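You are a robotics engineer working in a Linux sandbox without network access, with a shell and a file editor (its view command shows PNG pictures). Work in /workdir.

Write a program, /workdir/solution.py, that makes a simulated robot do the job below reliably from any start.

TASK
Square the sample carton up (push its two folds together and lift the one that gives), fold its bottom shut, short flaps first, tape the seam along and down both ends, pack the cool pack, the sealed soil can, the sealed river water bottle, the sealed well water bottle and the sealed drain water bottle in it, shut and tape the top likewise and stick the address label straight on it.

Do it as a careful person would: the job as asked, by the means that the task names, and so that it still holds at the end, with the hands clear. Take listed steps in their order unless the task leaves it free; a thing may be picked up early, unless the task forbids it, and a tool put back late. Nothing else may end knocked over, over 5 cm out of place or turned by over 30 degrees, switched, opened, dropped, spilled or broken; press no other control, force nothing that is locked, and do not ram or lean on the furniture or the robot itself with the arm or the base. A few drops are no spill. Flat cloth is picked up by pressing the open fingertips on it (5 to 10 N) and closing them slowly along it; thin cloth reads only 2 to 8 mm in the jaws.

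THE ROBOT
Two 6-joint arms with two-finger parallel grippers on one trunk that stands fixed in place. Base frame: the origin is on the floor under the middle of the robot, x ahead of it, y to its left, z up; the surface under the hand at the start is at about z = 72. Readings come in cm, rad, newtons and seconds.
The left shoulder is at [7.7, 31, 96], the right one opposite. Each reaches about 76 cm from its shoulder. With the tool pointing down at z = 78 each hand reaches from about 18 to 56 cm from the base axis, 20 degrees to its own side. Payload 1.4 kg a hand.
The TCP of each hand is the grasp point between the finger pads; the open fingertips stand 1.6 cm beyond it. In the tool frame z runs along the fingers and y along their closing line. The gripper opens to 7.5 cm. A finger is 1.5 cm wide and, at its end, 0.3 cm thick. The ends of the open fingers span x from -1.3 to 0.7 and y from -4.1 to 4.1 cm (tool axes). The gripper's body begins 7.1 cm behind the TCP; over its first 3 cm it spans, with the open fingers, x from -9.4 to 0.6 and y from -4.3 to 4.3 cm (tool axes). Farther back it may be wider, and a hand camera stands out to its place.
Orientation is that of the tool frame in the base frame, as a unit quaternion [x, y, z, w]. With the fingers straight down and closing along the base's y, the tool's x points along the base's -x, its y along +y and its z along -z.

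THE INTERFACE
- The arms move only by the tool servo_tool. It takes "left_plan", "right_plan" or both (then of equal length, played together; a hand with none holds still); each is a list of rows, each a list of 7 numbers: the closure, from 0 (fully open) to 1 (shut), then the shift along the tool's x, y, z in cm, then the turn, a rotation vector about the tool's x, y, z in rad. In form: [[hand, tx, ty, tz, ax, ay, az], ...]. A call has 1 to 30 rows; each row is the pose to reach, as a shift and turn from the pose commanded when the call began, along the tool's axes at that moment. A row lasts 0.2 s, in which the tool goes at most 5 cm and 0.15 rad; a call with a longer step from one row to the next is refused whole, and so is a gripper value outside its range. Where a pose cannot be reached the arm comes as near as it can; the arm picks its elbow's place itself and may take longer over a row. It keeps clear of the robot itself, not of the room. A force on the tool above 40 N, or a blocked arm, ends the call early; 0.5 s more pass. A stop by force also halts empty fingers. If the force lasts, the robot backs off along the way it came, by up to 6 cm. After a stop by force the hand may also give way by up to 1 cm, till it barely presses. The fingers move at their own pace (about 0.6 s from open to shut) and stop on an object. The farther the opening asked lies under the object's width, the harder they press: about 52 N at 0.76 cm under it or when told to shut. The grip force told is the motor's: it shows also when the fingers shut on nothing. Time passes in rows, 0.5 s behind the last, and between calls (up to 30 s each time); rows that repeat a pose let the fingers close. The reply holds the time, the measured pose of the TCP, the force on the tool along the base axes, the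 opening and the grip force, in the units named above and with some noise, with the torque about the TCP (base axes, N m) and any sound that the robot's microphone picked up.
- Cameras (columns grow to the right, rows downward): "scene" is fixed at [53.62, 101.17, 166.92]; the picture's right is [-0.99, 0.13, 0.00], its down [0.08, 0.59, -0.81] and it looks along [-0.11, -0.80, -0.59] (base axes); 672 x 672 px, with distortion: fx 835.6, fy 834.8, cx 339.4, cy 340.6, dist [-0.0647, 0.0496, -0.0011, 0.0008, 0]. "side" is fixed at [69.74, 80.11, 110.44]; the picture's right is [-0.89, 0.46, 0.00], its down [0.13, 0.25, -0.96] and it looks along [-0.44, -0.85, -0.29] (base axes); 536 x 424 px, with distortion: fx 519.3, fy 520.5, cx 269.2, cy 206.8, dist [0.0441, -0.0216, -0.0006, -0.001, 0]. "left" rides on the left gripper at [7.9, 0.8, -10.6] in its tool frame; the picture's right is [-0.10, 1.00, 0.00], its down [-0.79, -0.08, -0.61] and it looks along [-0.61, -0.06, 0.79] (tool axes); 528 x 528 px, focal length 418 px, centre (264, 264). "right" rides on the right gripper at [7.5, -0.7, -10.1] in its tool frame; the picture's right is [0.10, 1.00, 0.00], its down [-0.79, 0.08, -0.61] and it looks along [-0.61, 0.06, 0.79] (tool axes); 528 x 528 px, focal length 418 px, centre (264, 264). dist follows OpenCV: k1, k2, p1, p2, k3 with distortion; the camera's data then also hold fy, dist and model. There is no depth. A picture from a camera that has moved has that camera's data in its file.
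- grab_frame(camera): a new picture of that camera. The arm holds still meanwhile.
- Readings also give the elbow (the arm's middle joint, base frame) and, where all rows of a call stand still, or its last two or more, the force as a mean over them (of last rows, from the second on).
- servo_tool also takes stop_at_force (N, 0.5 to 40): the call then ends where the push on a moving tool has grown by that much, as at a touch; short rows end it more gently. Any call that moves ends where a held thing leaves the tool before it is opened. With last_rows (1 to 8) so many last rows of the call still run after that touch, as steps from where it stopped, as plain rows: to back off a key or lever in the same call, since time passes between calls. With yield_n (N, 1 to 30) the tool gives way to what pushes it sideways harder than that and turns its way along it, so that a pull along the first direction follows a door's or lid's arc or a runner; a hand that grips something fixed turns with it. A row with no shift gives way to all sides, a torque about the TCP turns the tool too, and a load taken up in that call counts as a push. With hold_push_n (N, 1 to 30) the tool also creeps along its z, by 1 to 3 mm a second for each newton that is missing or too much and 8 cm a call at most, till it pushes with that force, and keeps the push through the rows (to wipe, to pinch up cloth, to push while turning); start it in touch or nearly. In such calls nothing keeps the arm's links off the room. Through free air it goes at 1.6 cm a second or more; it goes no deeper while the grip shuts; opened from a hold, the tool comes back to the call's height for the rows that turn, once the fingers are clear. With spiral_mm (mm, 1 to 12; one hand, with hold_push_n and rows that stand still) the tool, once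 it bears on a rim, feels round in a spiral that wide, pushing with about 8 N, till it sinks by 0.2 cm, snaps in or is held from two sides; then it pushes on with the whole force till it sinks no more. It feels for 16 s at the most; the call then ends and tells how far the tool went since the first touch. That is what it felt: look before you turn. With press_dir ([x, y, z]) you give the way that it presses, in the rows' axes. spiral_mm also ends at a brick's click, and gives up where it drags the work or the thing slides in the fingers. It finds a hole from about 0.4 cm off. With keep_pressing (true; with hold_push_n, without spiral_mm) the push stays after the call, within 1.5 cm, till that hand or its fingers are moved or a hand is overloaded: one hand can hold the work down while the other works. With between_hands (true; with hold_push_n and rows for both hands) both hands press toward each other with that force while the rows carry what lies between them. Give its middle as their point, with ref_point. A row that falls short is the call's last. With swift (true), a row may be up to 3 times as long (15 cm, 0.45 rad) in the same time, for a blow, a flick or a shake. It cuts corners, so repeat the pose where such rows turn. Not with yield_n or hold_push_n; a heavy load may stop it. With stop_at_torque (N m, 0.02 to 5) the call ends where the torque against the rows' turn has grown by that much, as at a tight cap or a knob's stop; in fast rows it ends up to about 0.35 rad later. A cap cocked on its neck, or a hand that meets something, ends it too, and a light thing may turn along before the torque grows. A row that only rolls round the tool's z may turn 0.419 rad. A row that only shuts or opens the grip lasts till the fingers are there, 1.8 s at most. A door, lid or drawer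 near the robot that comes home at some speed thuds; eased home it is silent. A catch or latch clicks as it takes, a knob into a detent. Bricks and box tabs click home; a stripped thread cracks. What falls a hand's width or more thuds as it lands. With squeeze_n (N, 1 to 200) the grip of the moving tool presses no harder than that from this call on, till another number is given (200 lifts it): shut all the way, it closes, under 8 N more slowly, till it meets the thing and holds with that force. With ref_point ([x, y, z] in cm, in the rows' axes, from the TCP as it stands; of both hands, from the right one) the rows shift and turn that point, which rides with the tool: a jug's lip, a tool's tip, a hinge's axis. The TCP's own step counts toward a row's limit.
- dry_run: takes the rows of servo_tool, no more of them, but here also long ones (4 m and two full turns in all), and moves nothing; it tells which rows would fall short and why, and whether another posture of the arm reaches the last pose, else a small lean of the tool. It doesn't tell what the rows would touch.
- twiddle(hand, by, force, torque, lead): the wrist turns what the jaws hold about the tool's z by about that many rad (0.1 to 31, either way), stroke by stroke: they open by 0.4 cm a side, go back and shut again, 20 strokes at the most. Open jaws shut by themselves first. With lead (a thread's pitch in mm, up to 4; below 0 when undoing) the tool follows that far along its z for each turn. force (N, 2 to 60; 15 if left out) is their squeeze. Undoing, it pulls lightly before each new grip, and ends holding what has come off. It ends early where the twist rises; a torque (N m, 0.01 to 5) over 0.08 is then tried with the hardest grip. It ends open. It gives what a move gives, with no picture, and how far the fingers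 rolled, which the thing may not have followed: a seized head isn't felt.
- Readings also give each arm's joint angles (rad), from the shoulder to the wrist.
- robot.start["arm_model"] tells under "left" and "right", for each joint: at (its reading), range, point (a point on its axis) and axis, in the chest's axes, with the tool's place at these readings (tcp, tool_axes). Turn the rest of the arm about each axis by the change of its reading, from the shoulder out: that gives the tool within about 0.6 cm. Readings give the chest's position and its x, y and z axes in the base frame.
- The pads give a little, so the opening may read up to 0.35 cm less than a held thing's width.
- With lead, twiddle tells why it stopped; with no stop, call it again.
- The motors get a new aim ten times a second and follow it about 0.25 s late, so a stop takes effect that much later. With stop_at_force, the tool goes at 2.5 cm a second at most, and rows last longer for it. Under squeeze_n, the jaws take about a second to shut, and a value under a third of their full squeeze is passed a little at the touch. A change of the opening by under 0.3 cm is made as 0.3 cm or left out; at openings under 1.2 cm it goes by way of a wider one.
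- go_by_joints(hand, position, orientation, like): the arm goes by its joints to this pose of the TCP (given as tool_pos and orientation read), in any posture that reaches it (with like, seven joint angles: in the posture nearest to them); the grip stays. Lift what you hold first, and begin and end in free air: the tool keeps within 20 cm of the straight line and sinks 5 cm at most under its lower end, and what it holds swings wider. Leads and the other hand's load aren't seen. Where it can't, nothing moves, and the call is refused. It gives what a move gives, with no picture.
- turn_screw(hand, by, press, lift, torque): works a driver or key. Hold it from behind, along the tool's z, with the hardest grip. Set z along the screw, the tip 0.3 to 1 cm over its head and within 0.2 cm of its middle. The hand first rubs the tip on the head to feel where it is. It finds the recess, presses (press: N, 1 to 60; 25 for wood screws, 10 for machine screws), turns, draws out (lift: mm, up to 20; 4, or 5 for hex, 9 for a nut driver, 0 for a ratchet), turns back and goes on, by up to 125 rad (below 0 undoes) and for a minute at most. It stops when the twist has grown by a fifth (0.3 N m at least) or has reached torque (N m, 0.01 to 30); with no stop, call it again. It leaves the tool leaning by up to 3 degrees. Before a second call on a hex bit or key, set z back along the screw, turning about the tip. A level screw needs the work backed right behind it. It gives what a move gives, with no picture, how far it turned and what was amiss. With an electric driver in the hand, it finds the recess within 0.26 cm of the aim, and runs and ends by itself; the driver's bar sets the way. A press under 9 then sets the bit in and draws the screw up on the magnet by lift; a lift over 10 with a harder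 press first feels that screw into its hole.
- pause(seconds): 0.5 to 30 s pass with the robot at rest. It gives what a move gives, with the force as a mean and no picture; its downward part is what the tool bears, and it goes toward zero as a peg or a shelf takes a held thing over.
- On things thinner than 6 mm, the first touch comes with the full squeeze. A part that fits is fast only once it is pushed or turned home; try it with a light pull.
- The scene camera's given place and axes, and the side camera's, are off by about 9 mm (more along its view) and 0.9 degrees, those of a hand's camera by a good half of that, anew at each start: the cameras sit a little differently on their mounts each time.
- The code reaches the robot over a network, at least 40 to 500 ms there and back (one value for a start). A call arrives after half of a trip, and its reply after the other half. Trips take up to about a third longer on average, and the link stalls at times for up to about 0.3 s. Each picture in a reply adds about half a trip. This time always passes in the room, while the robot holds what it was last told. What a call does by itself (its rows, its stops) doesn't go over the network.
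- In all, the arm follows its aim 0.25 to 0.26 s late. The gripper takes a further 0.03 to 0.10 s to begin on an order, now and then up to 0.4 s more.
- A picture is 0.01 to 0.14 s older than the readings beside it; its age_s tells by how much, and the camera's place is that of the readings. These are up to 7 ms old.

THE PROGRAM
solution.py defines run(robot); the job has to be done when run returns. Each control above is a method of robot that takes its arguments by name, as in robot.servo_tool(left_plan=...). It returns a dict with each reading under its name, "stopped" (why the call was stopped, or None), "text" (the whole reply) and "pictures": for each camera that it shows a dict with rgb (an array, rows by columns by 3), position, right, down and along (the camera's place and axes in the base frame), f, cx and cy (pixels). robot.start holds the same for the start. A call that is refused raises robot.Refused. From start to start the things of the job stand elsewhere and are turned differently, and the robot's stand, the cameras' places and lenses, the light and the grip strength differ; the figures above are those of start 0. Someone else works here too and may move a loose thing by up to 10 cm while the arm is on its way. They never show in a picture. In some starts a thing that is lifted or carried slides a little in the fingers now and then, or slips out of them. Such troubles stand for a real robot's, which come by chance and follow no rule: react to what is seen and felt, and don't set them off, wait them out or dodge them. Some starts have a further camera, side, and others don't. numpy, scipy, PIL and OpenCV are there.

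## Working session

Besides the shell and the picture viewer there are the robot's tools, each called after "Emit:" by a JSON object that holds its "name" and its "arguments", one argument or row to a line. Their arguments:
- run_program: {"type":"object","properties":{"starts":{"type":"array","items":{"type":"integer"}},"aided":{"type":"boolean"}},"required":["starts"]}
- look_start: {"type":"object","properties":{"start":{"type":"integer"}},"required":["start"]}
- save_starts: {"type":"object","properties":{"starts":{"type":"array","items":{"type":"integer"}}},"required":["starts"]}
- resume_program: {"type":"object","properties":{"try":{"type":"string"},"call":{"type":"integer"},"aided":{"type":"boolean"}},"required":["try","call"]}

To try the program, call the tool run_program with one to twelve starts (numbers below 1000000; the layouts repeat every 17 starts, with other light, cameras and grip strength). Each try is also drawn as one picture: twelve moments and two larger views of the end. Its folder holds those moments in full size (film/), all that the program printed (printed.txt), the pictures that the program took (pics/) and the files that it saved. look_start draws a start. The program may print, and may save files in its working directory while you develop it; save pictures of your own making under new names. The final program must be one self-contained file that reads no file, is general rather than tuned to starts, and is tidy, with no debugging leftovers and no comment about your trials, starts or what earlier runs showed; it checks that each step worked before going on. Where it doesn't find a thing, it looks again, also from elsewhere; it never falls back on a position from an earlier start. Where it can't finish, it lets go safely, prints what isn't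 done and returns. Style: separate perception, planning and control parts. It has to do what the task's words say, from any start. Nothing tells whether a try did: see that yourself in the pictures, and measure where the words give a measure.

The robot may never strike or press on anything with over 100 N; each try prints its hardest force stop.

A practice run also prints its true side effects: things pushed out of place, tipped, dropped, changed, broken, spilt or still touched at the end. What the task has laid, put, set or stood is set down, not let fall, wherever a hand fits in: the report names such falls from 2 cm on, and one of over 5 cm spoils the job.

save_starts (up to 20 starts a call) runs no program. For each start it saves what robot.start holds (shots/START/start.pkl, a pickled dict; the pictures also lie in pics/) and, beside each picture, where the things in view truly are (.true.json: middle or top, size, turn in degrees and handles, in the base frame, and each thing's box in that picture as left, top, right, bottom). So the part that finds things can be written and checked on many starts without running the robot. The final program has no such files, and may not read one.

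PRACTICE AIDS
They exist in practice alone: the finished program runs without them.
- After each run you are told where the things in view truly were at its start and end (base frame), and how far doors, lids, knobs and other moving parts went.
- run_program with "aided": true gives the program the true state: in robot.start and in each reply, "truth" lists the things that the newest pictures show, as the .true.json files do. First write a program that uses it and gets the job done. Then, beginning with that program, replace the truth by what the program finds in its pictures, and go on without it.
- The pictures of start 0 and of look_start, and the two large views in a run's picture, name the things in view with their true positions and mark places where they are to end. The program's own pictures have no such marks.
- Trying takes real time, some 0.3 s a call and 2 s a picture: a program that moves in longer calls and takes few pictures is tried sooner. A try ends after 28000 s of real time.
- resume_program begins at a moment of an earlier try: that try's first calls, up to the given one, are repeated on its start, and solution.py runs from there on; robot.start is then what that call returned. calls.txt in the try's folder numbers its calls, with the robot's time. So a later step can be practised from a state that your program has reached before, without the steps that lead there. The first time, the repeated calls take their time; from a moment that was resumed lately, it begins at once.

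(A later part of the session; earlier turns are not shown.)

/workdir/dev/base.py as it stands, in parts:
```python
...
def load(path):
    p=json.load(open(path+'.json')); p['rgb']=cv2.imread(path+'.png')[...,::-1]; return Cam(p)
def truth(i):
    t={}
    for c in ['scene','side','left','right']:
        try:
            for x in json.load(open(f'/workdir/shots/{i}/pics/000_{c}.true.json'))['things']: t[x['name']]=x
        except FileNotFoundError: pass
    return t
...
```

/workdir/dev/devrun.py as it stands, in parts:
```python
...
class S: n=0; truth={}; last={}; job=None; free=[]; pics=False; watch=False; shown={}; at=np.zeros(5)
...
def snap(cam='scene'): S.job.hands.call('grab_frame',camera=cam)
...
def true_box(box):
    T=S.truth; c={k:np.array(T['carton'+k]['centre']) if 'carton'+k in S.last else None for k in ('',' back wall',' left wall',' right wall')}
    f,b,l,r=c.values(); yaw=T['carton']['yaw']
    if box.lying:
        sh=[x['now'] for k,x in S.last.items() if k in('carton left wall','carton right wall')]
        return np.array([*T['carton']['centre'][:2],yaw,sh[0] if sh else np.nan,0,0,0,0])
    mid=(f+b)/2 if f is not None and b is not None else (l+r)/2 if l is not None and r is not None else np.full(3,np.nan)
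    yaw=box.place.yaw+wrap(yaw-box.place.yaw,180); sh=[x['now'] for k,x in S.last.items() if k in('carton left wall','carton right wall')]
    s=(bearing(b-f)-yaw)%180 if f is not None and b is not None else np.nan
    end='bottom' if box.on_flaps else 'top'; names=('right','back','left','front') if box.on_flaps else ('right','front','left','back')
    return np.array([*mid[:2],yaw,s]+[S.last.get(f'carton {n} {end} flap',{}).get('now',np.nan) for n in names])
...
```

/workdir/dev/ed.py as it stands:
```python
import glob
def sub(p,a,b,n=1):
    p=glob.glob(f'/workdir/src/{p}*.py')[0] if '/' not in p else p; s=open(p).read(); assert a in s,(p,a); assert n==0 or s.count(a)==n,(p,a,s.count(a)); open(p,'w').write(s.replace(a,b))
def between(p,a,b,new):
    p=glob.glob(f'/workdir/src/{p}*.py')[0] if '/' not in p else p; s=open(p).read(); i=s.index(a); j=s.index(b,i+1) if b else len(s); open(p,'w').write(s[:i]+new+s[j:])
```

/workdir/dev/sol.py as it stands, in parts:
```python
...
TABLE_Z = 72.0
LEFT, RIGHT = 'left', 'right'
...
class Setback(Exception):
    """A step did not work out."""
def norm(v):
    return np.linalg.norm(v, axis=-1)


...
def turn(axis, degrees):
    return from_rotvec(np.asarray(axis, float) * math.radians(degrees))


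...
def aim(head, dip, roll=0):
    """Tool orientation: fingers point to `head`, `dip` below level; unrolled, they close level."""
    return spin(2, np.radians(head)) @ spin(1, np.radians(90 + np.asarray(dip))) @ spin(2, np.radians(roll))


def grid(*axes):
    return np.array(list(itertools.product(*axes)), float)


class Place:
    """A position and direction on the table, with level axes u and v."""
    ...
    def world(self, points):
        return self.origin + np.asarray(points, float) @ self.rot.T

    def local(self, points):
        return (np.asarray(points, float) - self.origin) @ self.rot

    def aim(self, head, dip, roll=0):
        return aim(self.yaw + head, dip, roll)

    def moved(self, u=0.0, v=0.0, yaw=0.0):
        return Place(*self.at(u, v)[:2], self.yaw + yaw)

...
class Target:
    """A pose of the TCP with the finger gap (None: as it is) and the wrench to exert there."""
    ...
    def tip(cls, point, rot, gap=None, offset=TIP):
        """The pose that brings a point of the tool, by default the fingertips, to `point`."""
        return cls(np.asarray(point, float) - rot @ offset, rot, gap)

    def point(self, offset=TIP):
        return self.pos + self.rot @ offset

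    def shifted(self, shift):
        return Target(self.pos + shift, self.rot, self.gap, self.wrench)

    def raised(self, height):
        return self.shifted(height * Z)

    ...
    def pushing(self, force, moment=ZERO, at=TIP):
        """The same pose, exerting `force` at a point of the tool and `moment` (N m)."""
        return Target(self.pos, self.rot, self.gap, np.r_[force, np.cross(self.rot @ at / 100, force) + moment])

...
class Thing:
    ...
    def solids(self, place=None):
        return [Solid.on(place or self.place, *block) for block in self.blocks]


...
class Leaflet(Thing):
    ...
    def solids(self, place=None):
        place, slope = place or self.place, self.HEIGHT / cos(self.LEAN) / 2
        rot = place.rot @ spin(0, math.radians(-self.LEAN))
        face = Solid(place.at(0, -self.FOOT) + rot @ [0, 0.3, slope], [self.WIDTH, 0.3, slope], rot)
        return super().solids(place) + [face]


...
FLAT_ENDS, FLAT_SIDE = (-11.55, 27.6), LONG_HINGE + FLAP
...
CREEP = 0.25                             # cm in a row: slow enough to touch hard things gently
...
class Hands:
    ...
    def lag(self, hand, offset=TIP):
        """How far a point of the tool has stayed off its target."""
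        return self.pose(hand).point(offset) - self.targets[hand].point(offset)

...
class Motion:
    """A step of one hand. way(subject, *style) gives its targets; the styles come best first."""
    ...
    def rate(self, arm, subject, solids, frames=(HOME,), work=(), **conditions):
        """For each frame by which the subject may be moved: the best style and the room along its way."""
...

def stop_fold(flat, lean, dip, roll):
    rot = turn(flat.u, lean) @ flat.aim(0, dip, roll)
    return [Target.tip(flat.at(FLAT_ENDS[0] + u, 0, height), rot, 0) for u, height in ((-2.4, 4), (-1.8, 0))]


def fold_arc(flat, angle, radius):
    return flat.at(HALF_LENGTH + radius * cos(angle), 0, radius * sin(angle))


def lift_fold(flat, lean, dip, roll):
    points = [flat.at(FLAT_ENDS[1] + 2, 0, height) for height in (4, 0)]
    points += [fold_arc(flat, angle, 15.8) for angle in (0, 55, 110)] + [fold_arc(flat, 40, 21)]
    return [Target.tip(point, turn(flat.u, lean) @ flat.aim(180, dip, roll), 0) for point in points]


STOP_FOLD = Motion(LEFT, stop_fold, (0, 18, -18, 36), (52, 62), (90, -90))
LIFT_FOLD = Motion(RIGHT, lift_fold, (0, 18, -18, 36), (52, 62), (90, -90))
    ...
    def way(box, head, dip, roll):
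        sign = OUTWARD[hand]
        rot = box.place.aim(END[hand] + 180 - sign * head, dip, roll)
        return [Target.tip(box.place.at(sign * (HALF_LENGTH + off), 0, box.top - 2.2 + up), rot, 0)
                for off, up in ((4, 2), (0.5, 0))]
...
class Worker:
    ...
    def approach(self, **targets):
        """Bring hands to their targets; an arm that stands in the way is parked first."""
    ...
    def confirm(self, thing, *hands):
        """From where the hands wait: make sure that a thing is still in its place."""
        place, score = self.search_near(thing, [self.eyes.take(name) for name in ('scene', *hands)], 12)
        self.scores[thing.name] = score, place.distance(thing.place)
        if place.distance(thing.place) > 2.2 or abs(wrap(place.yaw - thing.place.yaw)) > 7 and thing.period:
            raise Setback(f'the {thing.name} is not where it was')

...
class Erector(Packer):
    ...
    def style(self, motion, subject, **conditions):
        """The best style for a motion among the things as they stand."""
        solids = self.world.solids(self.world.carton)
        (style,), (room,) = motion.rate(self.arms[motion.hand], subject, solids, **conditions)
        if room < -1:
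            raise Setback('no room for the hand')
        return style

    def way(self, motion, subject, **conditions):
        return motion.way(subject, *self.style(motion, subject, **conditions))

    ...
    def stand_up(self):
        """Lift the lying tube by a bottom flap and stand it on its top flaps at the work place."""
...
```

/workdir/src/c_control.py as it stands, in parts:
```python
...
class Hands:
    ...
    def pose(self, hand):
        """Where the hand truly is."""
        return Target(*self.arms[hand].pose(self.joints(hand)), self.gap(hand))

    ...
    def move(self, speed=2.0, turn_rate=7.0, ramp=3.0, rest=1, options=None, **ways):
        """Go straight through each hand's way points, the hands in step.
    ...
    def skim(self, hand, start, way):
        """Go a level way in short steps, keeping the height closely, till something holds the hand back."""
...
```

```bash
cd /workdir; dev/lg 060 80 | tail -n +10
```

```text
#82 skim:739 R 48,-33,72 e0.1,-0.1,-0.1 a0 g0.0 
#83 skim:739 R 47,-33,72 e0.1,-0.1,-0.2 a0 g0.0 
#84 skim:739 R 47,-32,72 e0.1,0.0,-0.2 a0 g0.0 
#85 skim:739 R 47,-32,72 e0.1,-0.1,-0.3 a0 g0.0 
#86 skim:739 R 47,-31,72 e-0.1,0.1,-0.3 a0 g0.0 
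   T [38.4, -4.7, 72.2] yaw -70 tilt 0 |
#87 skim:739 R 47,-30,73 e-0.1,0.1,-0.3 a0 g0.0 
   T [38.2, -4.2, 72.2] yaw -70 tilt 0 |
#88 skim:739 R 46,-30,73 e-0.0,-0.1,-0.4 a0 g0.0 
   T [38.0, -3.7, 72.2] yaw -70 tilt 0 |
#89 skim:739 R 46,-29,73 e0.3,-0.4,-0.4 a1 g0.0 
#90 skim:739 R 46,-29,73 e0.7,-0.8,-0.4 a2 g0.0 
#91 square_up:2263 R 46,-28,72 e1.1,-1.5,0.1 a3 g0.0 
#92 square_up:2263 R 46,-28,75 e1.2,-1.5,-0.6 a4 g0.0 
   T [38.2, -3.5, 72.7] yaw -69 tilt 3 |
#93 square_up:2263 R 45,-26,81 e1.9,-2.2,-0.4 a6 g0.0 
   T [38.2, -3.2, 74.6] yaw -68 tilt 12 |
#94 square_up:2263 R 44,-24,84 e3.0,-3.6,-0.0 a9 g0.0 
   T [38.3, -2.9, 75.5] yaw -68 tilt 17 |
#95 square_up:2263 R 42,-17,87 e8.1,-6.5,1.8 a22 g0.0 
   T [39.1, -2.0, 77.1] yaw -61 tilt 25 |
#96 square_up:2263 R 39,-10,86 e16.9,-6.3,9.1 a42 g0.0 STOP stopped in row 16 (right hand): the arm was blocked (hand on something outside); the comma
   T [42.4, -1.1, 77.0] yaw -44 tilt 17 |
ABORT   File "/workdir/dev/devrun.py", line 21, in send
    try: _send(s,rows,opt)
         ~~~~~^^^^^^^^^^^^
  File "/workdir/dev/sol.py", line 789, in send
    raise Stopped(trouble)
sol.Stopped: stopped in row 16 (right hand): the arm was blocked (hand on something outside); the commanded pose is now the measured one

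== checkpoint 97 end t=235
```

```bash
cd /workdir; W=170 dev/lg 004 60 | grep -v '^$' | tail -42 | cut -c1-170; cat runs/018_start7/exp_copy.py | head -30
```

```text
#7 t9.2  R p[ 47.12 -14.54  74.47] d[ 0.3  -0.03  0.71] a[-0.4 -0.7  0.3] F[-1.8 -0.3  2.6] gap0.0 
#8 t10.7  L p[31.58 28.01 73.47] d[0.14 0.26 0.21] a[ 0.8 -0.2 -0. ] F[0.1 0.4 1.3] gap0.0 
#8 t10.7  R p[ 47.16 -14.54  74.44] d[ 0.34 -0.03  1.18] a[-0.4 -0.7  0.3] F[-3.2 -0.5  4.4] gap0.0 
#9 t12.2  L p[31.45 27.98 72.98] d[0.01 0.23 0.12] a[ 0.7  0.2 -0. ] F[-0.6  0.3  1. ] gap0.0 
#9 t12.2  R p[ 47.17 -14.53  74.42] d[ 0.35 -0.02  1.56] a[-0.3 -0.9  0.1] F[-3.6 -0.1  5.1] gap0.0 
#10 t13.7  L p[31.4  27.95 73.  ] d[-0.04  0.2  -0.26] a[0.6 0.3 0. ] F[ 0.7  0.5 -1.2] gap0.0 
#10 t13.7  R p[ 47.15 -14.5   74.45] d[0.33 0.01 1.19] a[-0.3 -0.8  0.1] F[-1.6 -0.1  4. ] gap0.0 
#11 t16.3  L p[31.97 26.1  73.02] d[-0.15  0.23 -0.24] a[ 0.3  0.7 -0. ] F[ 1.   1.  -1.1] gap0.0 
#11 t16.3  R p[ 46.9  -13.28  74.01] d[ 0.76 -0.65  0.75] a[-0.3 -1.2 -0.3] F[ 4.8 -1.6  3.7] gap0.0 
   T carton [36.3, 14.1, 72.2] yaw -70.0 tilt 0 | rw=2 bw=178 lw=2
#12 pic left 
#13 pic right 
#14 t18.5  L p[32.14 25.66 73.02] d[-0.15  0.26 -0.24] a[0.2 0.9 0.3] F[0.9 2.2 0. ] gap0.0 
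#14 t18.5  R p[ 46.62 -12.55  73.93] d[ 0.65 -0.39  0.67] a[-0.2 -1.3 -0.2] F[ 3.5 -0.9  2.2] gap0.0 
   T carton [36.4, 14.0, 72.2] yaw -70.0 tilt 0 | rw=2 bw=178 lw=2
#15 t20.8  L p[32.14 25.65 73.02] d[-0.15  0.25 -0.24] a[0.2 0.9 0.3] F[0.4 3.4 1.1] gap0.0 
#15 t20.8  R p[ 46.37 -12.54  74.76] d[ 0.65 -1.06 -1.11] a[-0.8 -1.1 -0.2] F[ 4.9 -2.2 -2.1] gap0.0 
   T carton [36.4, 14.0, 72.4] yaw -70.0 tilt 1 | rw=2 bw=178 lw=2
#16 t23.1  L p[32.13 25.66 73.02] d[-0.16  0.26 -0.24] a[0.2 0.9 0.3] F[-0.2  3.8  0.9] gap0.0 
#16 t23.1  R p[ 46.28 -12.34  77.25] d[ 0.79 -1.5  -1.14] a[-1.3 -1.8 -0.3] F[ 5.9 -3.3 -1.6] gap0.0 
   T carton [36.4, 14.0, 73.1] yaw -70.0 tilt 5 | rw=2 bw=178 lw=2
#17 pic scene 
#18 pic side 
#19 t26.3  L p[32.12 25.7  73.01] d[-0.17  0.3  -0.25] a[0.3 0.9 0.3] F[-0.7  4.9  2.2] gap0.0 
#19 t26.3  R p[ 46.26 -11.71  80.52] d[ 1.39 -2.57 -1.34] a[-2.9 -2.8 -0.8] F[ 4.1 -6.3 -0.5] gap0.0 
   T carton [36.3, 14.2, 74.0] yaw -70.0 tilt 9 | rw=2 bw=178 lw=2
#20 t29.0  L p[32.09 25.79 72.99] d[-0.2   0.39 -0.27] a[0.4 1.2 0.5] F[-1.1  5.9  2.9] gap0.0 
#20 t29.0  R p[ 46.44 -10.73  83.44] d[ 2.48 -4.07 -1.31] a[-5.  -4.9 -1.6] F[ 4.4 -9.8  0.9] gap0.0 
   T carton [36.3, 14.4, 74.9] yaw -70.0 tilt 14 | rw=2 bw=178 lw=2
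#21 pic scene 
#22 pic side 
#23 t32.2  L p[32.02 25.95 72.92] d[-0.27  0.55 -0.34] a[1.1 1.2 0.6] F[-0.4  4.7  1.5] gap0.0 
#23 t32.2  R p[44.58 -5.82 86.51] d[ 1.75 -2.27 -0.35] a[-2.7 -3.4 -1.5] F[ 2.8 -5.8  3.9] gap0.0 
   T carton [36.3, 14.3, 72.2] yaw -70.0 tilt 0 | rw=55 bw=125 lw=55
#24 t34.9  L p[32.02 25.95 72.92] d[-0.27  0.55 -0.34] a[1.1 1.2 0.6] F[-0.1  4.   1. ] gap0.0 
#24 t34.9  R p[42.84 -0.99 89.01] d[ 1.29 -0.94  0.98] a[ 0.4 -2.2 -1.4] F[ 1.5 -3.5  4. ] gap0.0 
   T carton [36.3, 14.2, 72.3] yaw -70.0 tilt 1 | rw=76 bw=104 lw=76
#25 t37.2  L p[32.02 25.94 72.92] d[-0.27  0.54 -0.34] a[1.1 1.2 0.6] F[-0.2  3.6  0.4] gap0.0 
#25 t37.2  R p[41.65  2.12 89.5 ] d[ 0.99 -0.28  1.24] a[ 1.8 -2.  -0.9] F[ 1.  -1.9  2.9] gap0.0 
   T carton [36.2, 14.2, 72.3] yaw -71.0 tilt 1 | rw=89 bw=91 lw=89
#26 pic scene 
#27 pic side 
from ctl import *
def main(b):
    c,u,v=geo(b)
    A=c-11.5*u; B=c+11.5*u
    RR=lambda t: frame(-u*math.sin(rad(t))-Z*math.cos(rad(t)),x=-v)
    def arc(th,dz,r=16): return B+r*math.cos(rad(th))*u+(0.3+r*math.sin(rad(th))+dz)*Z
    b.move(right=[tipat(arc(100,0,15),RR(38)),tipat(arc(110,0,15),RR(38))],v=.6,hold=1); fresh(b,0)
    b.move(right=[tipat(arc(t,0,15.8),RR(38)) for t in (100,90,80,70,60,50)],v=1,hold=1); fresh(b,0)
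    b.move(right=[tipat(arc(42,0,17.5),RR(38)),tipat(arc(40,0,21),RR(38))],v=1,hold=1); fresh(b,0)
    b.move(left=[(b.cmd['left'][0]-3*u+2*Z,None),(b.cmd['left'][0]-8*u+18*Z,None)],right=[(b.cmd['right'][0]+2*u+2*Z,None),(b.cmd['right'][0]+4*u+8*Z,None)],v=2,hold=1); fresh(b,0)
    b.look('side'); b.look('scene'); fresh(b); print(tube(b))
```

```bash
cd /workdir/dev; cp todo.py todo_main.py; cat > todo.py <<'EOF'
from devrun import *
def main(j):
    hands, flat = j.hands, j.world.carton.place
    stop, lift = j.way(STOP_FOLD, flat), j.way(LIFT_FOLD, flat)
    print(j.style(STOP_FOLD, flat), j.style(LIFT_FOLD, flat))
    j.approach(left=stop[0], right=lift[0])
    hands.move(1.0, left=stop[1].raised(1.3), right=lift[1].raised(1.3))
    hands.move(CREEP, left=stop[1].raised(-0.6), right=lift[1].raised(-0.6))
    floor, rot = hands.pose(RIGHT).point()[2] - TABLE_Z, lift[0].rot
    hands.move(CREEP, left=stop[1].shifted(hands.lag(LEFT) - 0.9 * Z), right=lift[1].raised(floor + 1.2))
    start=lift[1]
    def rep(tag):
        T=S.truth; p=hands.pose(RIGHT).point(); c=T['carton']; pl=Place(*c['centre'][:2],c['yaw'])
        print('   >>',tag,'wall',T['carton left wall']['now'],'tilt',c['tilt'],'R',np.round(pl.local(p)-floor*Z,2).tolist(),'L',np.round(pl.local(hands.pose(LEFT).point()),2).tolist(),'lag',hands.lag(RIGHT)@flat.rot)
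    for h in (0.8,0.55,1.05):
        hands.skim(RIGHT, start.raised(floor + h), -8 * flat.u); rep(f'h{h}')
        at=Target.tip(hands.pose(RIGHT).point(),rot)
        for f,up in ((3,0),(5,0),(5,1),(5,2.5),(8,2.5),(11,2.5),(11,4)):
            hands.move(.5,ramp=1,right=at.shifted(up*Z-up*up/78*flat.u).pushing(-f*flat.u)); rep(f'f{f} up{up}')
            if S.truth['carton left wall']['now']>6: snap('scene'); return
        hands.move(.5,ramp=1,right=[at.pushing(-2*flat.u),at.shifted(1.5*flat.u)])
        start=at.shifted(1.5*flat.u); start=start.raised(TABLE_Z-start.point()[2])
EOF
```

```text
(no output)
```

Emit:
{"name": "resume_program", "arguments": {
  "try": "056_start0",
  "call": 72,
  "aided": true
}}

```text
start 0: the program ran to its end; ended at 277 s after 49 calls; force stops 0; side effects: pk carton is still touched; picture: runs/061_start0/film.png
truly, at the start (base frame, cm): sample carton middle [33.1, -17.5, 72.2], turned -135.0 degrees; cool pack middle [42.3, 8.6, 73.2], turned 6.0 degrees; sample carton inside top [29.9, -14.4, 80.3], turned -135.0 degrees; sealed soil can middle [56.1, 17.0, 73.6], turned 168.0 degrees; sealed river water bottle middle [47.8, 19.6, 75.8], turned -160.0 degrees; sealed well water bottle middle [51.8, 4.6, 75.8], turned -162.0 degrees; sealed drain water bottle middle [63.6, 8.0, 75.8], turned 31.0 degrees; address label middle [61.7, -6.6, 79.5], turned -135.0 degrees; sample carton left top flap middle [41.8, -21.2, 72.8], turned to 0.0 degrees (shut 90.0, open 0.0); sample carton front top flap middle [39.5, -24.0, 72.2], turned to 0.0 degrees (shut 90.0, open 0.0); sample carton left wall middle [35.6, -15.1, 72.8], turned to 2.0 degrees (shut 90.0, open 0.0); sample carton back top flap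 middle [28.2, -35.3, 73.1], turned to 0.0 degrees (shut 90.0, open 0.0); sample carton left bottom flap middle [29.4, -8.9, 72.8], turned to 0.0 degrees (shut 90.0, open 0.0); sample carton back wall middle [21.8, -28.8, 73.1], turned to 178.0 degrees (shut 90.0, open 0.0); sample carton front bottom flap middle [26.6, -11.1, 72.2], turned to 0.0 degrees (shut 90.0, open 0.0); sample carton back bottom flap middle [15.3, -22.4, 73.1], turned to 0.0 degrees (shut 90.0, open 0.0)
truly, at the end (base frame, cm): sample carton middle [38.1, -3.7, 72.2], turned -69.0 degrees; cool pack middle [60.4, -36.1, 73.2], turned 21.0 degrees; sample carton inside top [34.0, -5.3, 80.3], turned -69.0 degrees; sealed soil can middle [56.1, 17.0, 73.6], turned 168.0 degrees; sealed river water bottle middle [47.8, 19.6, 75.8], turned -160.0 degrees; sealed well water bottle middle [51.8, 4.6, 75.8], turned -162.0 degrees; sealed drain water bottle middle [63.6, 8.0, 75.8], turned 31.0 degrees; address label middle [61.7, -6.6, 79.5], turned -135.0 degrees; sample carton left wall middle [36.9, -0.4, 72.8], turned to 2.0 degrees (shut 90.0, open 0.0); sample carton right wall middle [45.2, -21.9, 72.5], turned to 2.0 degrees (shut 90.0, open 0.0); sample carton left bottom flap middle [28.7, -3.6, 72.8], turned to 0.3 degrees (shut 90.0, open 0.0); sample carton left top flap middle [45.0, 2.8, 72.8], turned to 0.0 degrees (shut 90.0, open 0.0); sample carton right bottom flap middle [37.0, -25.0, 72.5], turned to -0.0 degrees (shut 90.0, open 0.0); sample carton back wall middle [43.9, -18.6, 73.1], turned to 178.0 degrees (shut 90.0, open 0.0); sample carton front bottom flap middle [29.6, -7.0, 72.2], turned to 0.0 degrees (shut 90.0, open 0.0); sample carton front top flap middle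 [46.7, -0.4, 72.2], turned to 0.0 degrees (shut 90.0, open 0.0)
truly, parts that move: sample carton left top flap turns from 90 (shut) to 0 (open) degrees: 0 at the start, 0 to 0 on the way, 0 at the end; sample carton front top flap turns from 90 (shut) to 0 (open) degrees: 0 at the start, 0 to 0 on the way, 0 at the end; sample carton left wall turns from 90 (shut) to 0 (open) degrees: 2 at the start, 2 to 2 on the way, 2 at the end; sample carton back top flap turns from 90 (shut) to 0 (open) degrees: 0 at the start, 0 to 0.5 on the way, 0.4 at the end; sample carton left bottom flap turns from 90 (shut) to 0 (open) degrees: 0 at the start, 0 to 0.4 on the way, 0.3 at the end; sample carton back wall turns from 90 (shut) to 0 (open) degrees: 178 at the start, 178 to 178 on the way, 178 at the end; sample carton front bottom flap turns from 90 (shut) to 0 (open) degrees: 0 at the start, 0 to 0 on the way, 0 at the end; sample carton back bottom flap turns from 90 (shut) to 0 (open) degrees: 0 at the start, 0 to 0 on the way, 0 at the end
```

```bash
cd /workdir; dev/lg 061 200 | grep -v '^#'
```

```text
/workdir/runs/061_start0
resume (np.float64(0.047968739820844805), '/workdir/runs/056_start0/state/72.pkl', 72)
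(0, 62, -90) (18, 62, 90)
   >> h0.8 wall 2.0 tilt 0 R [27.37, -0.39, 0.74] L [-11.21, -0.75, 0.07] lag [ 1.1  0.6 -0.4]
   >> f3 up0 wall 2.0 tilt 0 R [27.47, -0.15, 0.82] L [-11.21, -0.75, 0.07] lag [0.1 0.2 0.1]
   >> f5 up0 wall 2.0 tilt 0 R [27.51, -0.29, 0.87] L [-11.15, -0.88, 0.07] lag [0.1 0.2 0.1]
   >> f5 up1 wall 2.0 tilt 0 R [25.02, -0.83, 2.12] L [-11.23, -0.85, 0.08] lag [-2.3 -0.4  0.4]
   >> f5 up2.5 wall 2.0 tilt 0 R [24.61, -1.33, 3.3] L [-11.23, -0.85, 0.08] lag [-2.6 -0.9  0.1]
   >> f8 up2.5 wall 2.0 tilt 0 R [23.02, -1.55, 4.12] L [-11.23, -0.85, 0.08] lag [-4.2 -1.1  0.9]
   >> f11 up2.5 wall 2.0 tilt 0 R [21.17, -2.05, 4.74] L [-11.23, -0.85, 0.08] lag [-6.1 -1.6  1.5]
   >> f11 up4 wall 2.0 tilt 0 R [20.95, -2.33, 5.83] L [-11.23, -0.85, 0.08] lag [-6.2 -1.9  1.1]
   >> h0.55 wall 2.0 tilt 0 R [27.45, -0.69, 0.36] L [-11.15, -0.69, 0.08] lag [ 0.9  0.3 -0.6]
   >> f3 up0 wall 2.0 tilt 0 R [27.53, -0.65, 0.41] L [-11.15, -0.69, 0.08] lag [0.1 0.  0.1]
   >> f5 up0 wall 2.0 tilt 0 R [27.49, -0.69, 0.46] L [-11.16, -0.68, 0.08] lag [0.  0.  0.1]
   >> f5 up1 wall 2.0 tilt 1 R [27.54, -0.74, 0.97] L [-11.13, -0.59, 0.08] lag [ 0.1 -0.1 -0.4]
   >> f5 up2.5 wall 2.0 tilt 3 R [27.47, -0.34, 2.36] L [-11.12, -0.78, 0.08] lag [ 0.1 -0.2 -0.5]
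   >> f8 up2.5 wall 2.0 tilt 3 R [27.37, -0.69, 2.61] L [-11.14, -0.59, 0.08] lag [-0.  -0.1 -0.2]
   >> f11 up2.5 wall 2.0 tilt 4 R [27.29, -0.59, 2.84] L [-11.16, -0.59, 0.08] lag [-0.1 -0.  -0. ]
   >> f11 up4 wall 2.0 tilt 5 R [27.31, -0.63, 4.12] L [-11.08, -0.63, 0.08] lag [-0.1 -0.  -0.2]
   >> h1.05 wall 2.0 tilt 0 R [27.39, -0.33, 1.17] L [-11.21, -0.69, 0.08] lag [ 0.8  0.4 -0.3]
   >> f3 up0 wall 2.0 tilt 0 R [25.86, -0.73, 1.66] L [-11.21, -0.69, 0.08] lag [-1.5 -0.4  0.5]
   >> f5 up0 wall 2.0 tilt 0 R [24.74, -0.96, 1.76] L [-11.21, -0.69, 0.07] lag [-2.6 -0.7  0.6]
   >> f5 up1 wall 2.0 tilt 0 R [24.44, -1.28, 2.11] L [-11.21, -0.69, 0.07] lag [-2.9 -1.  -0.1]
   >> f5 up2.5 wall 2.0 tilt 0 R [24.46, -1.25, 3.69] L [-11.21, -0.69, 0.07] lag [-2.8 -1.   0. ]
   >> f8 up2.5 wall 2.0 tilt 0 R [23.04, -1.38, 4.46] L [-11.21, -0.69, 0.07] lag [-4.2 -1.2  0.8]
   >> f11 up2.5 wall 2.0 tilt 0 R [21.25, -1.78, 5.03] L [-11.21, -0.69, 0.07] lag [-6.  -1.6  1.4]
   >> f11 up4 wall 2.0 tilt 0 R [20.98, -2.01, 6.23] L [-11.21, -0.69, 0.07] lag [-6.2 -1.8  1.1]
== checkpoint 121 end t=277
```

```bash
cd /workdir/dev; python3 - <<'EOF'
from ed import *
sub('f_',"""def stop_fold(flat, lean, dip, roll):
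    rot = turn(flat.u, lean) @ flat.aim(0, dip, roll)
    return [Target.tip(flat.at(FLAT_ENDS[0] + u, 0, height), rot, 0) for u, height in ((-2.4, 4), (-1.8, 0))]""","""def stop_fold(flat, head, dip, roll):
    return [Target.tip(flat.at(FLAT_ENDS[0] + u, 0, height), flat.aim(head, dip, roll), 0)
            for u, height in ((-2.4, 4), (-1.8, 0))]""")
sub('f_',"def lift_fold(flat, lean, dip, roll):","def lift_fold(flat, head, dip, roll):")
sub('f_',"Target.tip(point, turn(flat.u, lean) @ flat.aim(180, dip, roll), 0) for point in points]","Target.tip(point, flat.aim(180 - head, dip, roll), 0) for point in points]")
sub('f_',"(0, 18, -18, 36), (52, 62), (90, -90))","(0, 15, 30), (46, 52), (90, -90))",2)
sub('./todo.py',"for h in (0.8,0.55,1.05):","for h in (0.25,0.6):")
sub('./todo.py',"((3,0),(5,0),(5,1),(5,2.5),(8,2.5),(11,2.5),(11,4))","((4,0),(4,1.5),(7,2.5),(10,2.5),(13,2.5),(16,2.5),(19,2.5))")
sub('./todo.py',"start.raised(floor + h)","start.raised(floor + h+.25)")
EOF
./build; cat > /tmp/t.py <<'EOF'
import sys,pickle; sys.path.insert(0,'/workdir/dev')
import sol; from sol import *
d=pickle.load(open('/workdir/runs/056_start0/state/72.pkl','rb'))[0]; w=d['world']; flat=w.carton.place
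for M in (STOP_FOLD,LIFT_FOLD):
  for dip in (40,46,52,58):
    print(M.hand,dip,[ '%.1f'%max(Motion(M.hand,M.way,(h,),(dip,),(r,)).rate(d['arms'][M.hand],flat,w.solids(w.carton))[1][0] for r in (90,-90)) for h in (-30,-15,0,15,30,45)])
EOF
python3 /tmp/t.py
```

```text
left 40 ['1.3', '1.3', '1.3', '1.3', '0.8', '-1.0']
left 46 ['1.9', '1.9', '1.9', '1.9', '1.8', '1.5']
left 52 ['2.4', '2.4', '2.4', '2.4', '2.4', '2.4']
left 58 ['2.8', '2.8', '2.8', '2.8', '2.8', '2.8']
right 40 ['-14.4', '-13.3', '-10.2', '-4.6', '-0.2', '-2.5']
right 46 ['-12.8', '-8.7', '-8.8', '-1.6', '0.2', '-1.3']
right 52 ['-10.6', '-9.3', '-7.6', '0.2', '0.8', '0.1']
right 58 ['-6.3', '-8.0', '-4.4', '0.5', '1.1', '1.8']
```

```bash
cd /workdir/dev; cat >> /tmp/t.py <<'EOF'
E=np.array([[-3.8,1.2,-3],[-3.8,-1.2,-3],[0,1.2,-3],[0,-1.2,-3]]); V=grid((-.5,.6),(-.3,.3),(0,))
for roll in (90,-90,70,-70,110,-110):
  for dip in (46,52,58):
    out=[]
    for h in (0,15,30,45):
        R=aim(-h,dip,roll); e=E@R.T; v=V@R.T
        rm=Motion(RIGHT,LIFT_FOLD.way,(h,),(dip,),(roll,)).rate(d['arms'][RIGHT],flat,w.solids(w.carton))[1][0]
        out.append('%4.0f %.2f r%5.1f'%(np.degrees(np.arctan2(-e[:,0],e[:,2])).min(), v[v[:,0].argmax(),2]-v[:,2].min(),rm))
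    print(roll,dip,' | '.join(out))
EOF
python3 /tmp/t.py | tail -18
```

```text
90 46   22 0.42 r -8.8 |   22 0.42 r -1.6 |   19 0.42 r  0.2 |   16 0.42 r -1.3
90 52   16 0.37 r -7.6 |   16 0.37 r  0.2 |   14 0.37 r  0.8 |   12 0.37 r  0.1
90 58   10 0.32 r -4.4 |   10 0.32 r  0.5 |    9 0.32 r  1.1 |    7 0.32 r  1.8
-90 46   22 0.42 r-15.3 |    4 0.42 r-20.0 |  -16 0.42 r-19.9 |  -31 0.42 r-20.9
-90 52   16 0.37 r-16.8 |   -2 0.37 r-19.1 |  -20 0.37 r-22.2 |  -33 0.37 r-20.0
-90 58   10 0.32 r-18.1 |   -8 0.32 r-18.1 |  -24 0.32 r-21.1 |  -36 0.32 r-19.2
70 46    5 0.65 r -9.1 |   17 0.39 r -1.2 |   17 0.39 r  1.5 |   12 0.39 r -0.3
70 52   -1 0.58 r -7.8 |   11 0.58 r -0.1 |   12 0.35 r  1.6 |    7 0.35 r  1.3
70 58   -7 0.50 r -2.6 |    5 0.50 r  1.2 |    6 0.30 r  1.6 |    3 0.30 r  2.3
-70 46    5 0.65 r-20.2 |   -7 0.65 r-20.2 |  -19 0.65 r-21.0 |  -32 0.65 r-13.1
-70 52   -1 0.58 r-18.7 |  -13 0.58 r-21.5 |  -23 0.58 r-19.6 |  -33 0.58 r-12.2
-70 58   -7 0.50 r-17.3 |  -18 0.50 r-20.1 |  -27 0.50 r-18.3 |  -34 0.50 r-11.4
110 46   23 0.65 r -8.6 |   24 0.65 r -1.7 |   24 0.65 r  0.2 |   22 0.65 r -2.2
110 52   17 0.58 r -7.4 |   19 0.58 r -1.0 |   19 0.58 r  0.6 |   18 0.58 r -1.2
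110 58   11 0.50 r -6.3 |   13 0.50 r -0.2 |   13 0.50 r  0.9 |   13 0.50 r  0.3
-110 46   23 0.65 r -7.5 |   21 0.39 r-15.3 |   -2 0.39 r-19.4 |  -32 0.39 r-20.4
-110 52   17 0.58 r -9.0 |   15 0.58 r-16.3 |   -7 0.35 r-19.1 |  -32 0.35 r-20.9
-110 58   11 0.50 r-10.3 |    9 0.50 r-17.2 |  -11 0.30 r-18.7 |  -33 0.30 r-21.8
```

```bash
cd /workdir/dev; python3 - <<'EOF'
from ed import *
sub('f_',"""def stop_fold(flat, head, dip, roll):
    return [Target.tip(flat.at(FLAT_ENDS[0] + u, 0, height), flat.aim(head, dip, roll), 0)""","""def stop_fold(flat, dip, head):
    return [Target.tip(flat.at(FLAT_ENDS[0] + u, 0, height), flat.aim(head, dip, head / 2 - 90), 0)""")
sub('f_',"def lift_fold(flat, head, dip, roll):","def lift_fold(flat, dip, head):")
sub('f_',"flat.aim(180 - head, dip, roll), 0) for point in points]","flat.aim(180 - head, dip, 90 - head / 2), 0) for point in points]")
sub('f_',"(0, 15, 30), (46, 52), (90, -90))","(46, 52), (15, 0, 30, 42))",2)
EOF
./build
```

```text
(no output)
```

Emit:
{"name": "resume_program", "arguments": {
  "try": "056_start0",
  "call": 72,
  "aided": true
}}

```text
start 0: the program ran to its end; ended at 252 s after 35 calls; force stops 0; side effects: pk carton is still touched; pk carton right is still touched; pk carton back is still touched; picture: runs/062_start0/film.png
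truly, at the start (base frame, cm): sample carton middle [33.1, -17.5, 72.2], turned -135.0 degrees; cool pack middle [42.3, 8.6, 73.2], turned 6.0 degrees; sample carton inside top [29.9, -14.4, 80.3], turned -135.0 degrees; sealed soil can middle [56.1, 17.0, 73.6], turned 168.0 degrees; sealed river water bottle middle [47.8, 19.6, 75.8], turned -160.0 degrees; sealed well water bottle middle [51.8, 4.6, 75.8], turned -162.0 degrees; sealed drain water bottle middle [63.6, 8.0, 75.8], turned 31.0 degrees; address label middle [61.7, -6.6, 79.5], turned -135.0 degrees; sample carton left top flap middle [41.8, -21.2, 72.8], turned to 0.0 degrees (shut 90.0, open 0.0); sample carton front top flap middle [39.5, -24.0, 72.2], turned to 0.0 degrees (shut 90.0, open 0.0); sample carton left wall middle [35.6, -15.1, 72.8], turned to 2.0 degrees (shut 90.0, open 0.0); sample carton back top flap middle [28.2, -35.3, 73.1], turned to 0.0 degrees (shut 90.0, open 0.0); sample carton left bottom flap middle [29.4, -8.9, 72.8], turned to 0.0 degrees (shut 90.0, open 0.0); sample carton back wall middle [21.8, -28.8, 73.1], turned to 178.0 degrees (shut 90.0, open 0.0); sample carton front bottom flap middle [26.6, -11.1, 72.2], turned to 0.0 degrees (shut 90.0, open 0.0); sample carton back bottom flap middle [15.3, -22.4, 73.1], turned to 0.0 degrees (shut 90.0, open 0.0)
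truly, at the end (base frame, cm): sample carton middle [37.8, -3.2, 72.2], turned -70.0 degrees; cool pack middle [60.4, -36.1, 73.2], turned 21.0 degrees; sample carton inside top [33.6, -4.7, 80.3], turned -70.0 degrees; sealed soil can middle [56.1, 17.0, 73.6], turned 168.0 degrees; sealed river water bottle middle [47.8, 19.6, 75.8], turned -160.0 degrees; sealed well water bottle middle [51.8, 4.6, 75.8], turned -162.0 degrees; sealed drain water bottle middle [63.6, 8.0, 75.8], turned 31.0 degrees; address label middle [61.7, -6.6, 79.5], turned -135.0 degrees; sample carton left wall middle [36.5, 0.3, 74.1], turned to 11.1 degrees (shut 90.0, open 0.0); sample carton right wall middle [44.6, -21.4, 73.7], turned to 11.1 degrees (shut 90.0, open 0.0); sample carton left bottom flap middle [28.3, -2.8, 74.1], turned to 0.4 degrees (shut 90.0, open 0.0); sample carton right bottom flap middle [36.4, -24.4, 73.7], turned to -0.0 degrees (shut 90.0, open 0.0); sample carton back wall middle [43.3, -17.9, 75.6], turned to 168.9 degrees (shut 90.0, open 0.0); sample carton left top flap middle [44.7, 3.3, 74.1], turned to 0.0 degrees (shut 90.0, open 0.0); sample carton right top flap middle [52.8, -18.3, 73.7], turned to -0.1 degrees (shut 90.0, open 0.0); sample carton back bottom flap middle [34.7, -21.1, 75.6], turned to 0.0 degrees (shut 90.0, open 0.0)
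truly, parts that move: sample carton left top flap turns from 90 (shut) to 0 (open) degrees: 0 at the start, 0 to 0 on the way, 0 at the end; sample carton front top flap turns from 90 (shut) to 0 (open) degrees: 0 at the start, 0 to 0.1 on the way, 0.1 at the end; sample carton left wall turns from 90 (shut) to 0 (open) degrees: 2 at the start, 2 to 11.1 on the way, 11.1 at the end; sample carton back top flap turns from 90 (shut) to 0 (open) degrees: 0 at the start, 0 to 0.5 on the way, 0.5 at the end; sample carton left bottom flap turns from 90 (shut) to 0 (open) degrees: 0 at the start, 0 to 0.4 on the way, 0.4 at the end; sample carton back wall turns from 90 (shut) to 0 (open) degrees: 178 at the start, 168.9 to 178 on the way, 168.9 at the end; sample carton front bottom flap turns from 90 (shut) to 0 (open) degrees: 0 at the start, 0 to 0 on the way, 0 at the end; sample carton back bottom flap turns from 90 (shut) to 0 (open) degrees: 0 at the start, 0 to 0 on the way, 0 at the end
```

```bash
cd /workdir; dev/lg 062 200 | grep -v '^#'
```

```text
/workdir/runs/062_start0
resume (np.float64(0.047968739820844805), '/workdir/runs/056_start0/state/72.pkl', 72)
(52, 15) (52, 42)
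   >> h0.25 wall 2.0 tilt 0 R [27.76, -0.77, 0.41] L [-11.16, -0.92, 0.12] lag [ 0.9  0.4 -0.4]
   >> f4 up0 wall 2.0 tilt 0 R [27.79, -0.79, 0.37] L [-11.16, -0.92, 0.12] lag [ 0. -0. -0.]
   >> f4 up1.5 wall 2.0 tilt 1 R [27.79, -0.88, 1.5] L [-11.16, -0.92, 0.12] lag [ 0.1 -0.1 -0.4]
   >> f7 up2.5 wall 2.0 tilt 3 R [27.65, -0.81, 2.74] L [-11.16, -0.93, 0.12] lag [-0.  -0.  -0.2]
   >> f10 up2.5 wall 2.0 tilt 3 R [27.59, -0.8, 2.9] L [-11.17, -0.93, 0.12] lag [-0.1 -0.  -0. ]
   >> f13 up2.5 wall 2.0 tilt 3 R [27.61, -0.81, 2.93] L [-11.1, -0.88, 0.11] lag [-0.2 -0.1  0. ]
   >> f16 up2.5 wall 2.0 tilt 4 R [27.58, -0.84, 3.05] L [-11.08, -0.81, 0.1] lag [-0.4 -0.2  0.1]
   >> f19 up2.5 wall 2.0 tilt 4 R [27.46, -0.76, 3.36] L [-11.1, -0.79, 0.09] lag [-0.8 -0.1  0.5]
   >> h0.6 wall 2.0 tilt 0 R [27.67, -1.01, 0.8] L [-11.14, -0.7, 0.1] lag [ 0.9  0.2 -0.4]
   >> f4 up0 wall 2.0 tilt 0 R [27.78, -0.64, 0.77] L [-11.09, -0.8, 0.1] lag [ 0.1 -0.2 -0. ]
   >> f4 up1.5 wall 2.0 tilt 2 R [27.73, -0.67, 2.08] L [-11.09, -0.8, 0.1] lag [ 0.  -0.2 -0.2]
   >> f7 up2.5 wall 2.0 tilt 3 R [27.63, -0.49, 3.12] L [-11.1, -0.8, 0.1] lag [-0.  -0.1 -0.2]
   >> f10 up2.5 wall 2.8 tilt 3 R [27.56, -0.46, 3.23] L [-11.1, -0.8, 0.1] lag [-0.1 -0.  -0.1]
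   >> f13 up2.5 wall 11.1 tilt 0 R [27.35, -0.51, 3.4] L [-11.12, -0.8, 0.1] lag [-0.3 -0.1  0.1]
== checkpoint 107 end t=252
```

```bash
cd /workdir/dev; cp todo_main.py todo.py; python3 - <<'EOF'
from ed import *
between('l_',"    def square_up(self):","    def stand_up(self):",'''    def pop_open(self, flat, start):
        """Press the right fold against the left fingertip and lift it. Returns the carton's place if it gave.

        Only a push near the seam between the two layers opens the carton; a lower one clamps it shut.
        """
        hands = self.hands
        hands.skim(RIGHT, start, -8 * flat.u)
        touch = Target.tip(hands.pose(RIGHT).point(), start.rot)
        flat, lifted = flat.moved(flat.local(touch.point())[0] - 0.2 - FLAT_ENDS[1]), touch.raised(2.5)
        hands.move(0.5, ramp=1, right=[touch.pushing(-3 * flat.u), lifted.pushing(-5 * flat.u)])
        if hands.lag(RIGHT) @ flat.u > -1.2:
            hands.move(ramp=1, right=[lifted.pushing(-16 * flat.u), lifted.pushing(-6 * flat.u)])
            hands.move(0.6, ramp=1, right=[Target.tip(fold_arc(flat, angle, 15), start.rot) for angle in (22, 38)])
            if norm(hands.pose(RIGHT).point() - flat.at(FLAT_ENDS[0])) < 38.1:
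                return flat
            hands.move(0.6, ramp=1, right=[lifted.pushing(-3 * flat.u), touch.pushing(-3 * flat.u)])
        else:
            hands.move(0.6, ramp=1, right=lifted.shifted(2 * flat.u))
        hands.move(0.6, right=touch.shifted(2 * flat.u + 0.5 * Z))
        return None

    def square_up(self):
        """Push the flat carton's folds together and lift the right one, till the tube stays open."""
        hands, flat = self.hands, self.world.carton.place
        stop, lift = self.way(STOP_FOLD, flat), self.way(LIFT_FOLD, flat)
        self.approach(left=stop[0], right=lift[0])
        self.confirm(self.world.carton, *HANDS)
        hands.move(1.0, left=stop[1].raised(1.3), right=lift[1].raised(1.3))
        hands.move(CREEP, left=stop[1].raised(-0.6), right=lift[1].raised(-0.6))
        floor, rot = hands.pose(RIGHT).point()[2], lift[0].rot
        hands.move(CREEP, left=stop[1].shifted(hands.lag(LEFT) - 0.9 * Z), right=lift[1].raised(floor - TABLE_Z + 1.2))
        for height in (0.78, 0.62, 0.94, 0.7, 0.86):
            opened = self.pop_open(flat, Target.tip([*hands.targets[RIGHT].point()[:2], floor + height], rot))
            if opened:
                break
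        else:
            raise Setback('the fold does not give')
        self.world.carton = Box(opened, TUBE_SHEAR, lying=True)
        arc = [(angle, 15) for angle in range(50, 111, 15)] + [(angle, 15.9) for angle in range(100, 49, -10)]
        hands.move(1.0, right=[Target.tip(fold_arc(opened, *stop), rot) for stop in arc + [(42, 17.5), (40, 21)]])
        hands.move(left=[stop[1].raised(2), stop[0].raised(8).shifted(-3 * flat.u)],
                   right=Target.tip(fold_arc(opened, 45, 27), rot))

''')
EOF
./build
```

```text
(no output)
```

Emit:
{"name": "resume_program", "arguments": {
  "try": "056_start0",
  "call": 72,
  "aided": true
}}

```text
start 0: the program ran to its end; ended at 349 s after 69 calls; force stops 0; side effects: pk carton is still touched; picture: runs/063_start0/film.png
truly, at the start (base frame, cm): sample carton middle [33.1, -17.5, 72.2], turned -135.0 degrees; cool pack middle [42.3, 8.6, 73.2], turned 6.0 degrees; sample carton inside top [29.9, -14.4, 80.3], turned -135.0 degrees; sealed soil can middle [56.1, 17.0, 73.6], turned 168.0 degrees; sealed river water bottle middle [47.8, 19.6, 75.8], turned -160.0 degrees; sealed well water bottle middle [51.8, 4.6, 75.8], turned -162.0 degrees; sealed drain water bottle middle [63.6, 8.0, 75.8], turned 31.0 degrees; address label middle [61.7, -6.6, 79.5], turned -135.0 degrees; sample carton left top flap middle [41.8, -21.2, 72.8], turned to 0.0 degrees (shut 90.0, open 0.0); sample carton front top flap middle [39.5, -24.0, 72.2], turned to 0.0 degrees (shut 90.0, open 0.0); sample carton left wall middle [35.6, -15.1, 72.8], turned to 2.0 degrees (shut 90.0, open 0.0); sample carton back top flap middle [28.2, -35.3, 73.1], turned to 0.0 degrees (shut 90.0, open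 0.0); sample carton left bottom flap middle [29.4, -8.9, 72.8], turned to 0.0 degrees (shut 90.0, open 0.0); sample carton back wall middle [21.8, -28.8, 73.1], turned to 178.0 degrees (shut 90.0, open 0.0); sample carton front bottom flap middle [26.6, -11.1, 72.2], turned to 0.0 degrees (shut 90.0, open 0.0); sample carton back bottom flap middle [15.3, -22.4, 73.1], turned to 0.0 degrees (shut 90.0, open 0.0)
truly, at the end (base frame, cm): sample carton middle [37.8, -3.1, 72.2], turned -69.0 degrees; cool pack middle [60.4, -36.1, 73.2], turned 21.0 degrees; sample carton inside top [33.7, -4.7, 80.3], turned -69.0 degrees; sealed soil can middle [56.1, 17.0, 73.6], turned 168.0 degrees; sealed river water bottle middle [47.8, 19.6, 75.8], turned -160.0 degrees; sealed well water bottle middle [51.8, 4.6, 75.8], turned -162.0 degrees; sealed drain water bottle middle [63.6, 8.0, 75.8], turned 31.0 degrees; address label middle [61.7, -6.6, 79.5], turned -135.0 degrees; sample carton left wall middle [36.6, 0.2, 72.8], turned to 2.0 degrees (shut 90.0, open 0.0); sample carton right wall middle [44.9, -21.3, 72.5], turned to 2.0 degrees (shut 90.0, open 0.0); sample carton left bottom flap middle [28.4, -3.0, 72.8], turned to 0.3 degrees (shut 90.0, open 0.0); sample carton left top flap middle [44.7, 3.4, 72.8], turned to 0.0 degrees (shut 90.0, open 0.0); sample carton right bottom flap middle [36.8, -24.4, 72.5], turned to -0.0 degrees (shut 90.0, open 0.0); sample carton right top flap middle [53.1, -18.1, 72.4], turned to -0.1 degrees (shut 90.0, open 0.0); sample carton back wall middle [43.6, -18.0, 73.1], turned to 178.0 degrees (shut 90.0, open 0.0); sample carton front bottom flap middle [29.3, -6.4, 72.2], turned to 0.0 degrees (shut 90.0, open 0.0)
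truly, parts that move: sample carton left top flap turns from 90 (shut) to 0 (open) degrees: 0 at the start, 0 to 0 on the way, 0 at the end; sample carton front top flap turns from 90 (shut) to 0 (open) degrees: 0 at the start, 0 to 0 on the way, 0 at the end; sample carton left wall turns from 90 (shut) to 0 (open) degrees: 2 at the start, 2 to 10.6 on the way, 2 at the end; sample carton back top flap turns from 90 (shut) to 0 (open) degrees: 0 at the start, 0 to 0.5 on the way, 0.5 at the end; sample carton left bottom flap turns from 90 (shut) to 0 (open) degrees: 0 at the start, 0 to 0.4 on the way, 0.3 at the end; sample carton back wall turns from 90 (shut) to 0 (open) degrees: 178 at the start, 169.4 to 178 on the way, 178 at the end; sample carton front bottom flap turns from 90 (shut) to 0 (open) degrees: 0 at the start, 0 to 0 on the way, 0 at the end; sample carton back bottom flap turns from 90 (shut) to 0 (open) degrees: 0 at the start, 0 to 0 on the way, 0 at the end
ABORT   File "/workdir/dev/todo.py", line 14, in square
    def square(): S.watch=True; j.square_up(); j.find_box(15,3); boxerr()
                                ~~~~~~~~~~~^^
  File "/workdir/dev/sol.py", line 2282, in square_up
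    raise Setback('the fold does not give')
sol.Setback: the fold does not give
```

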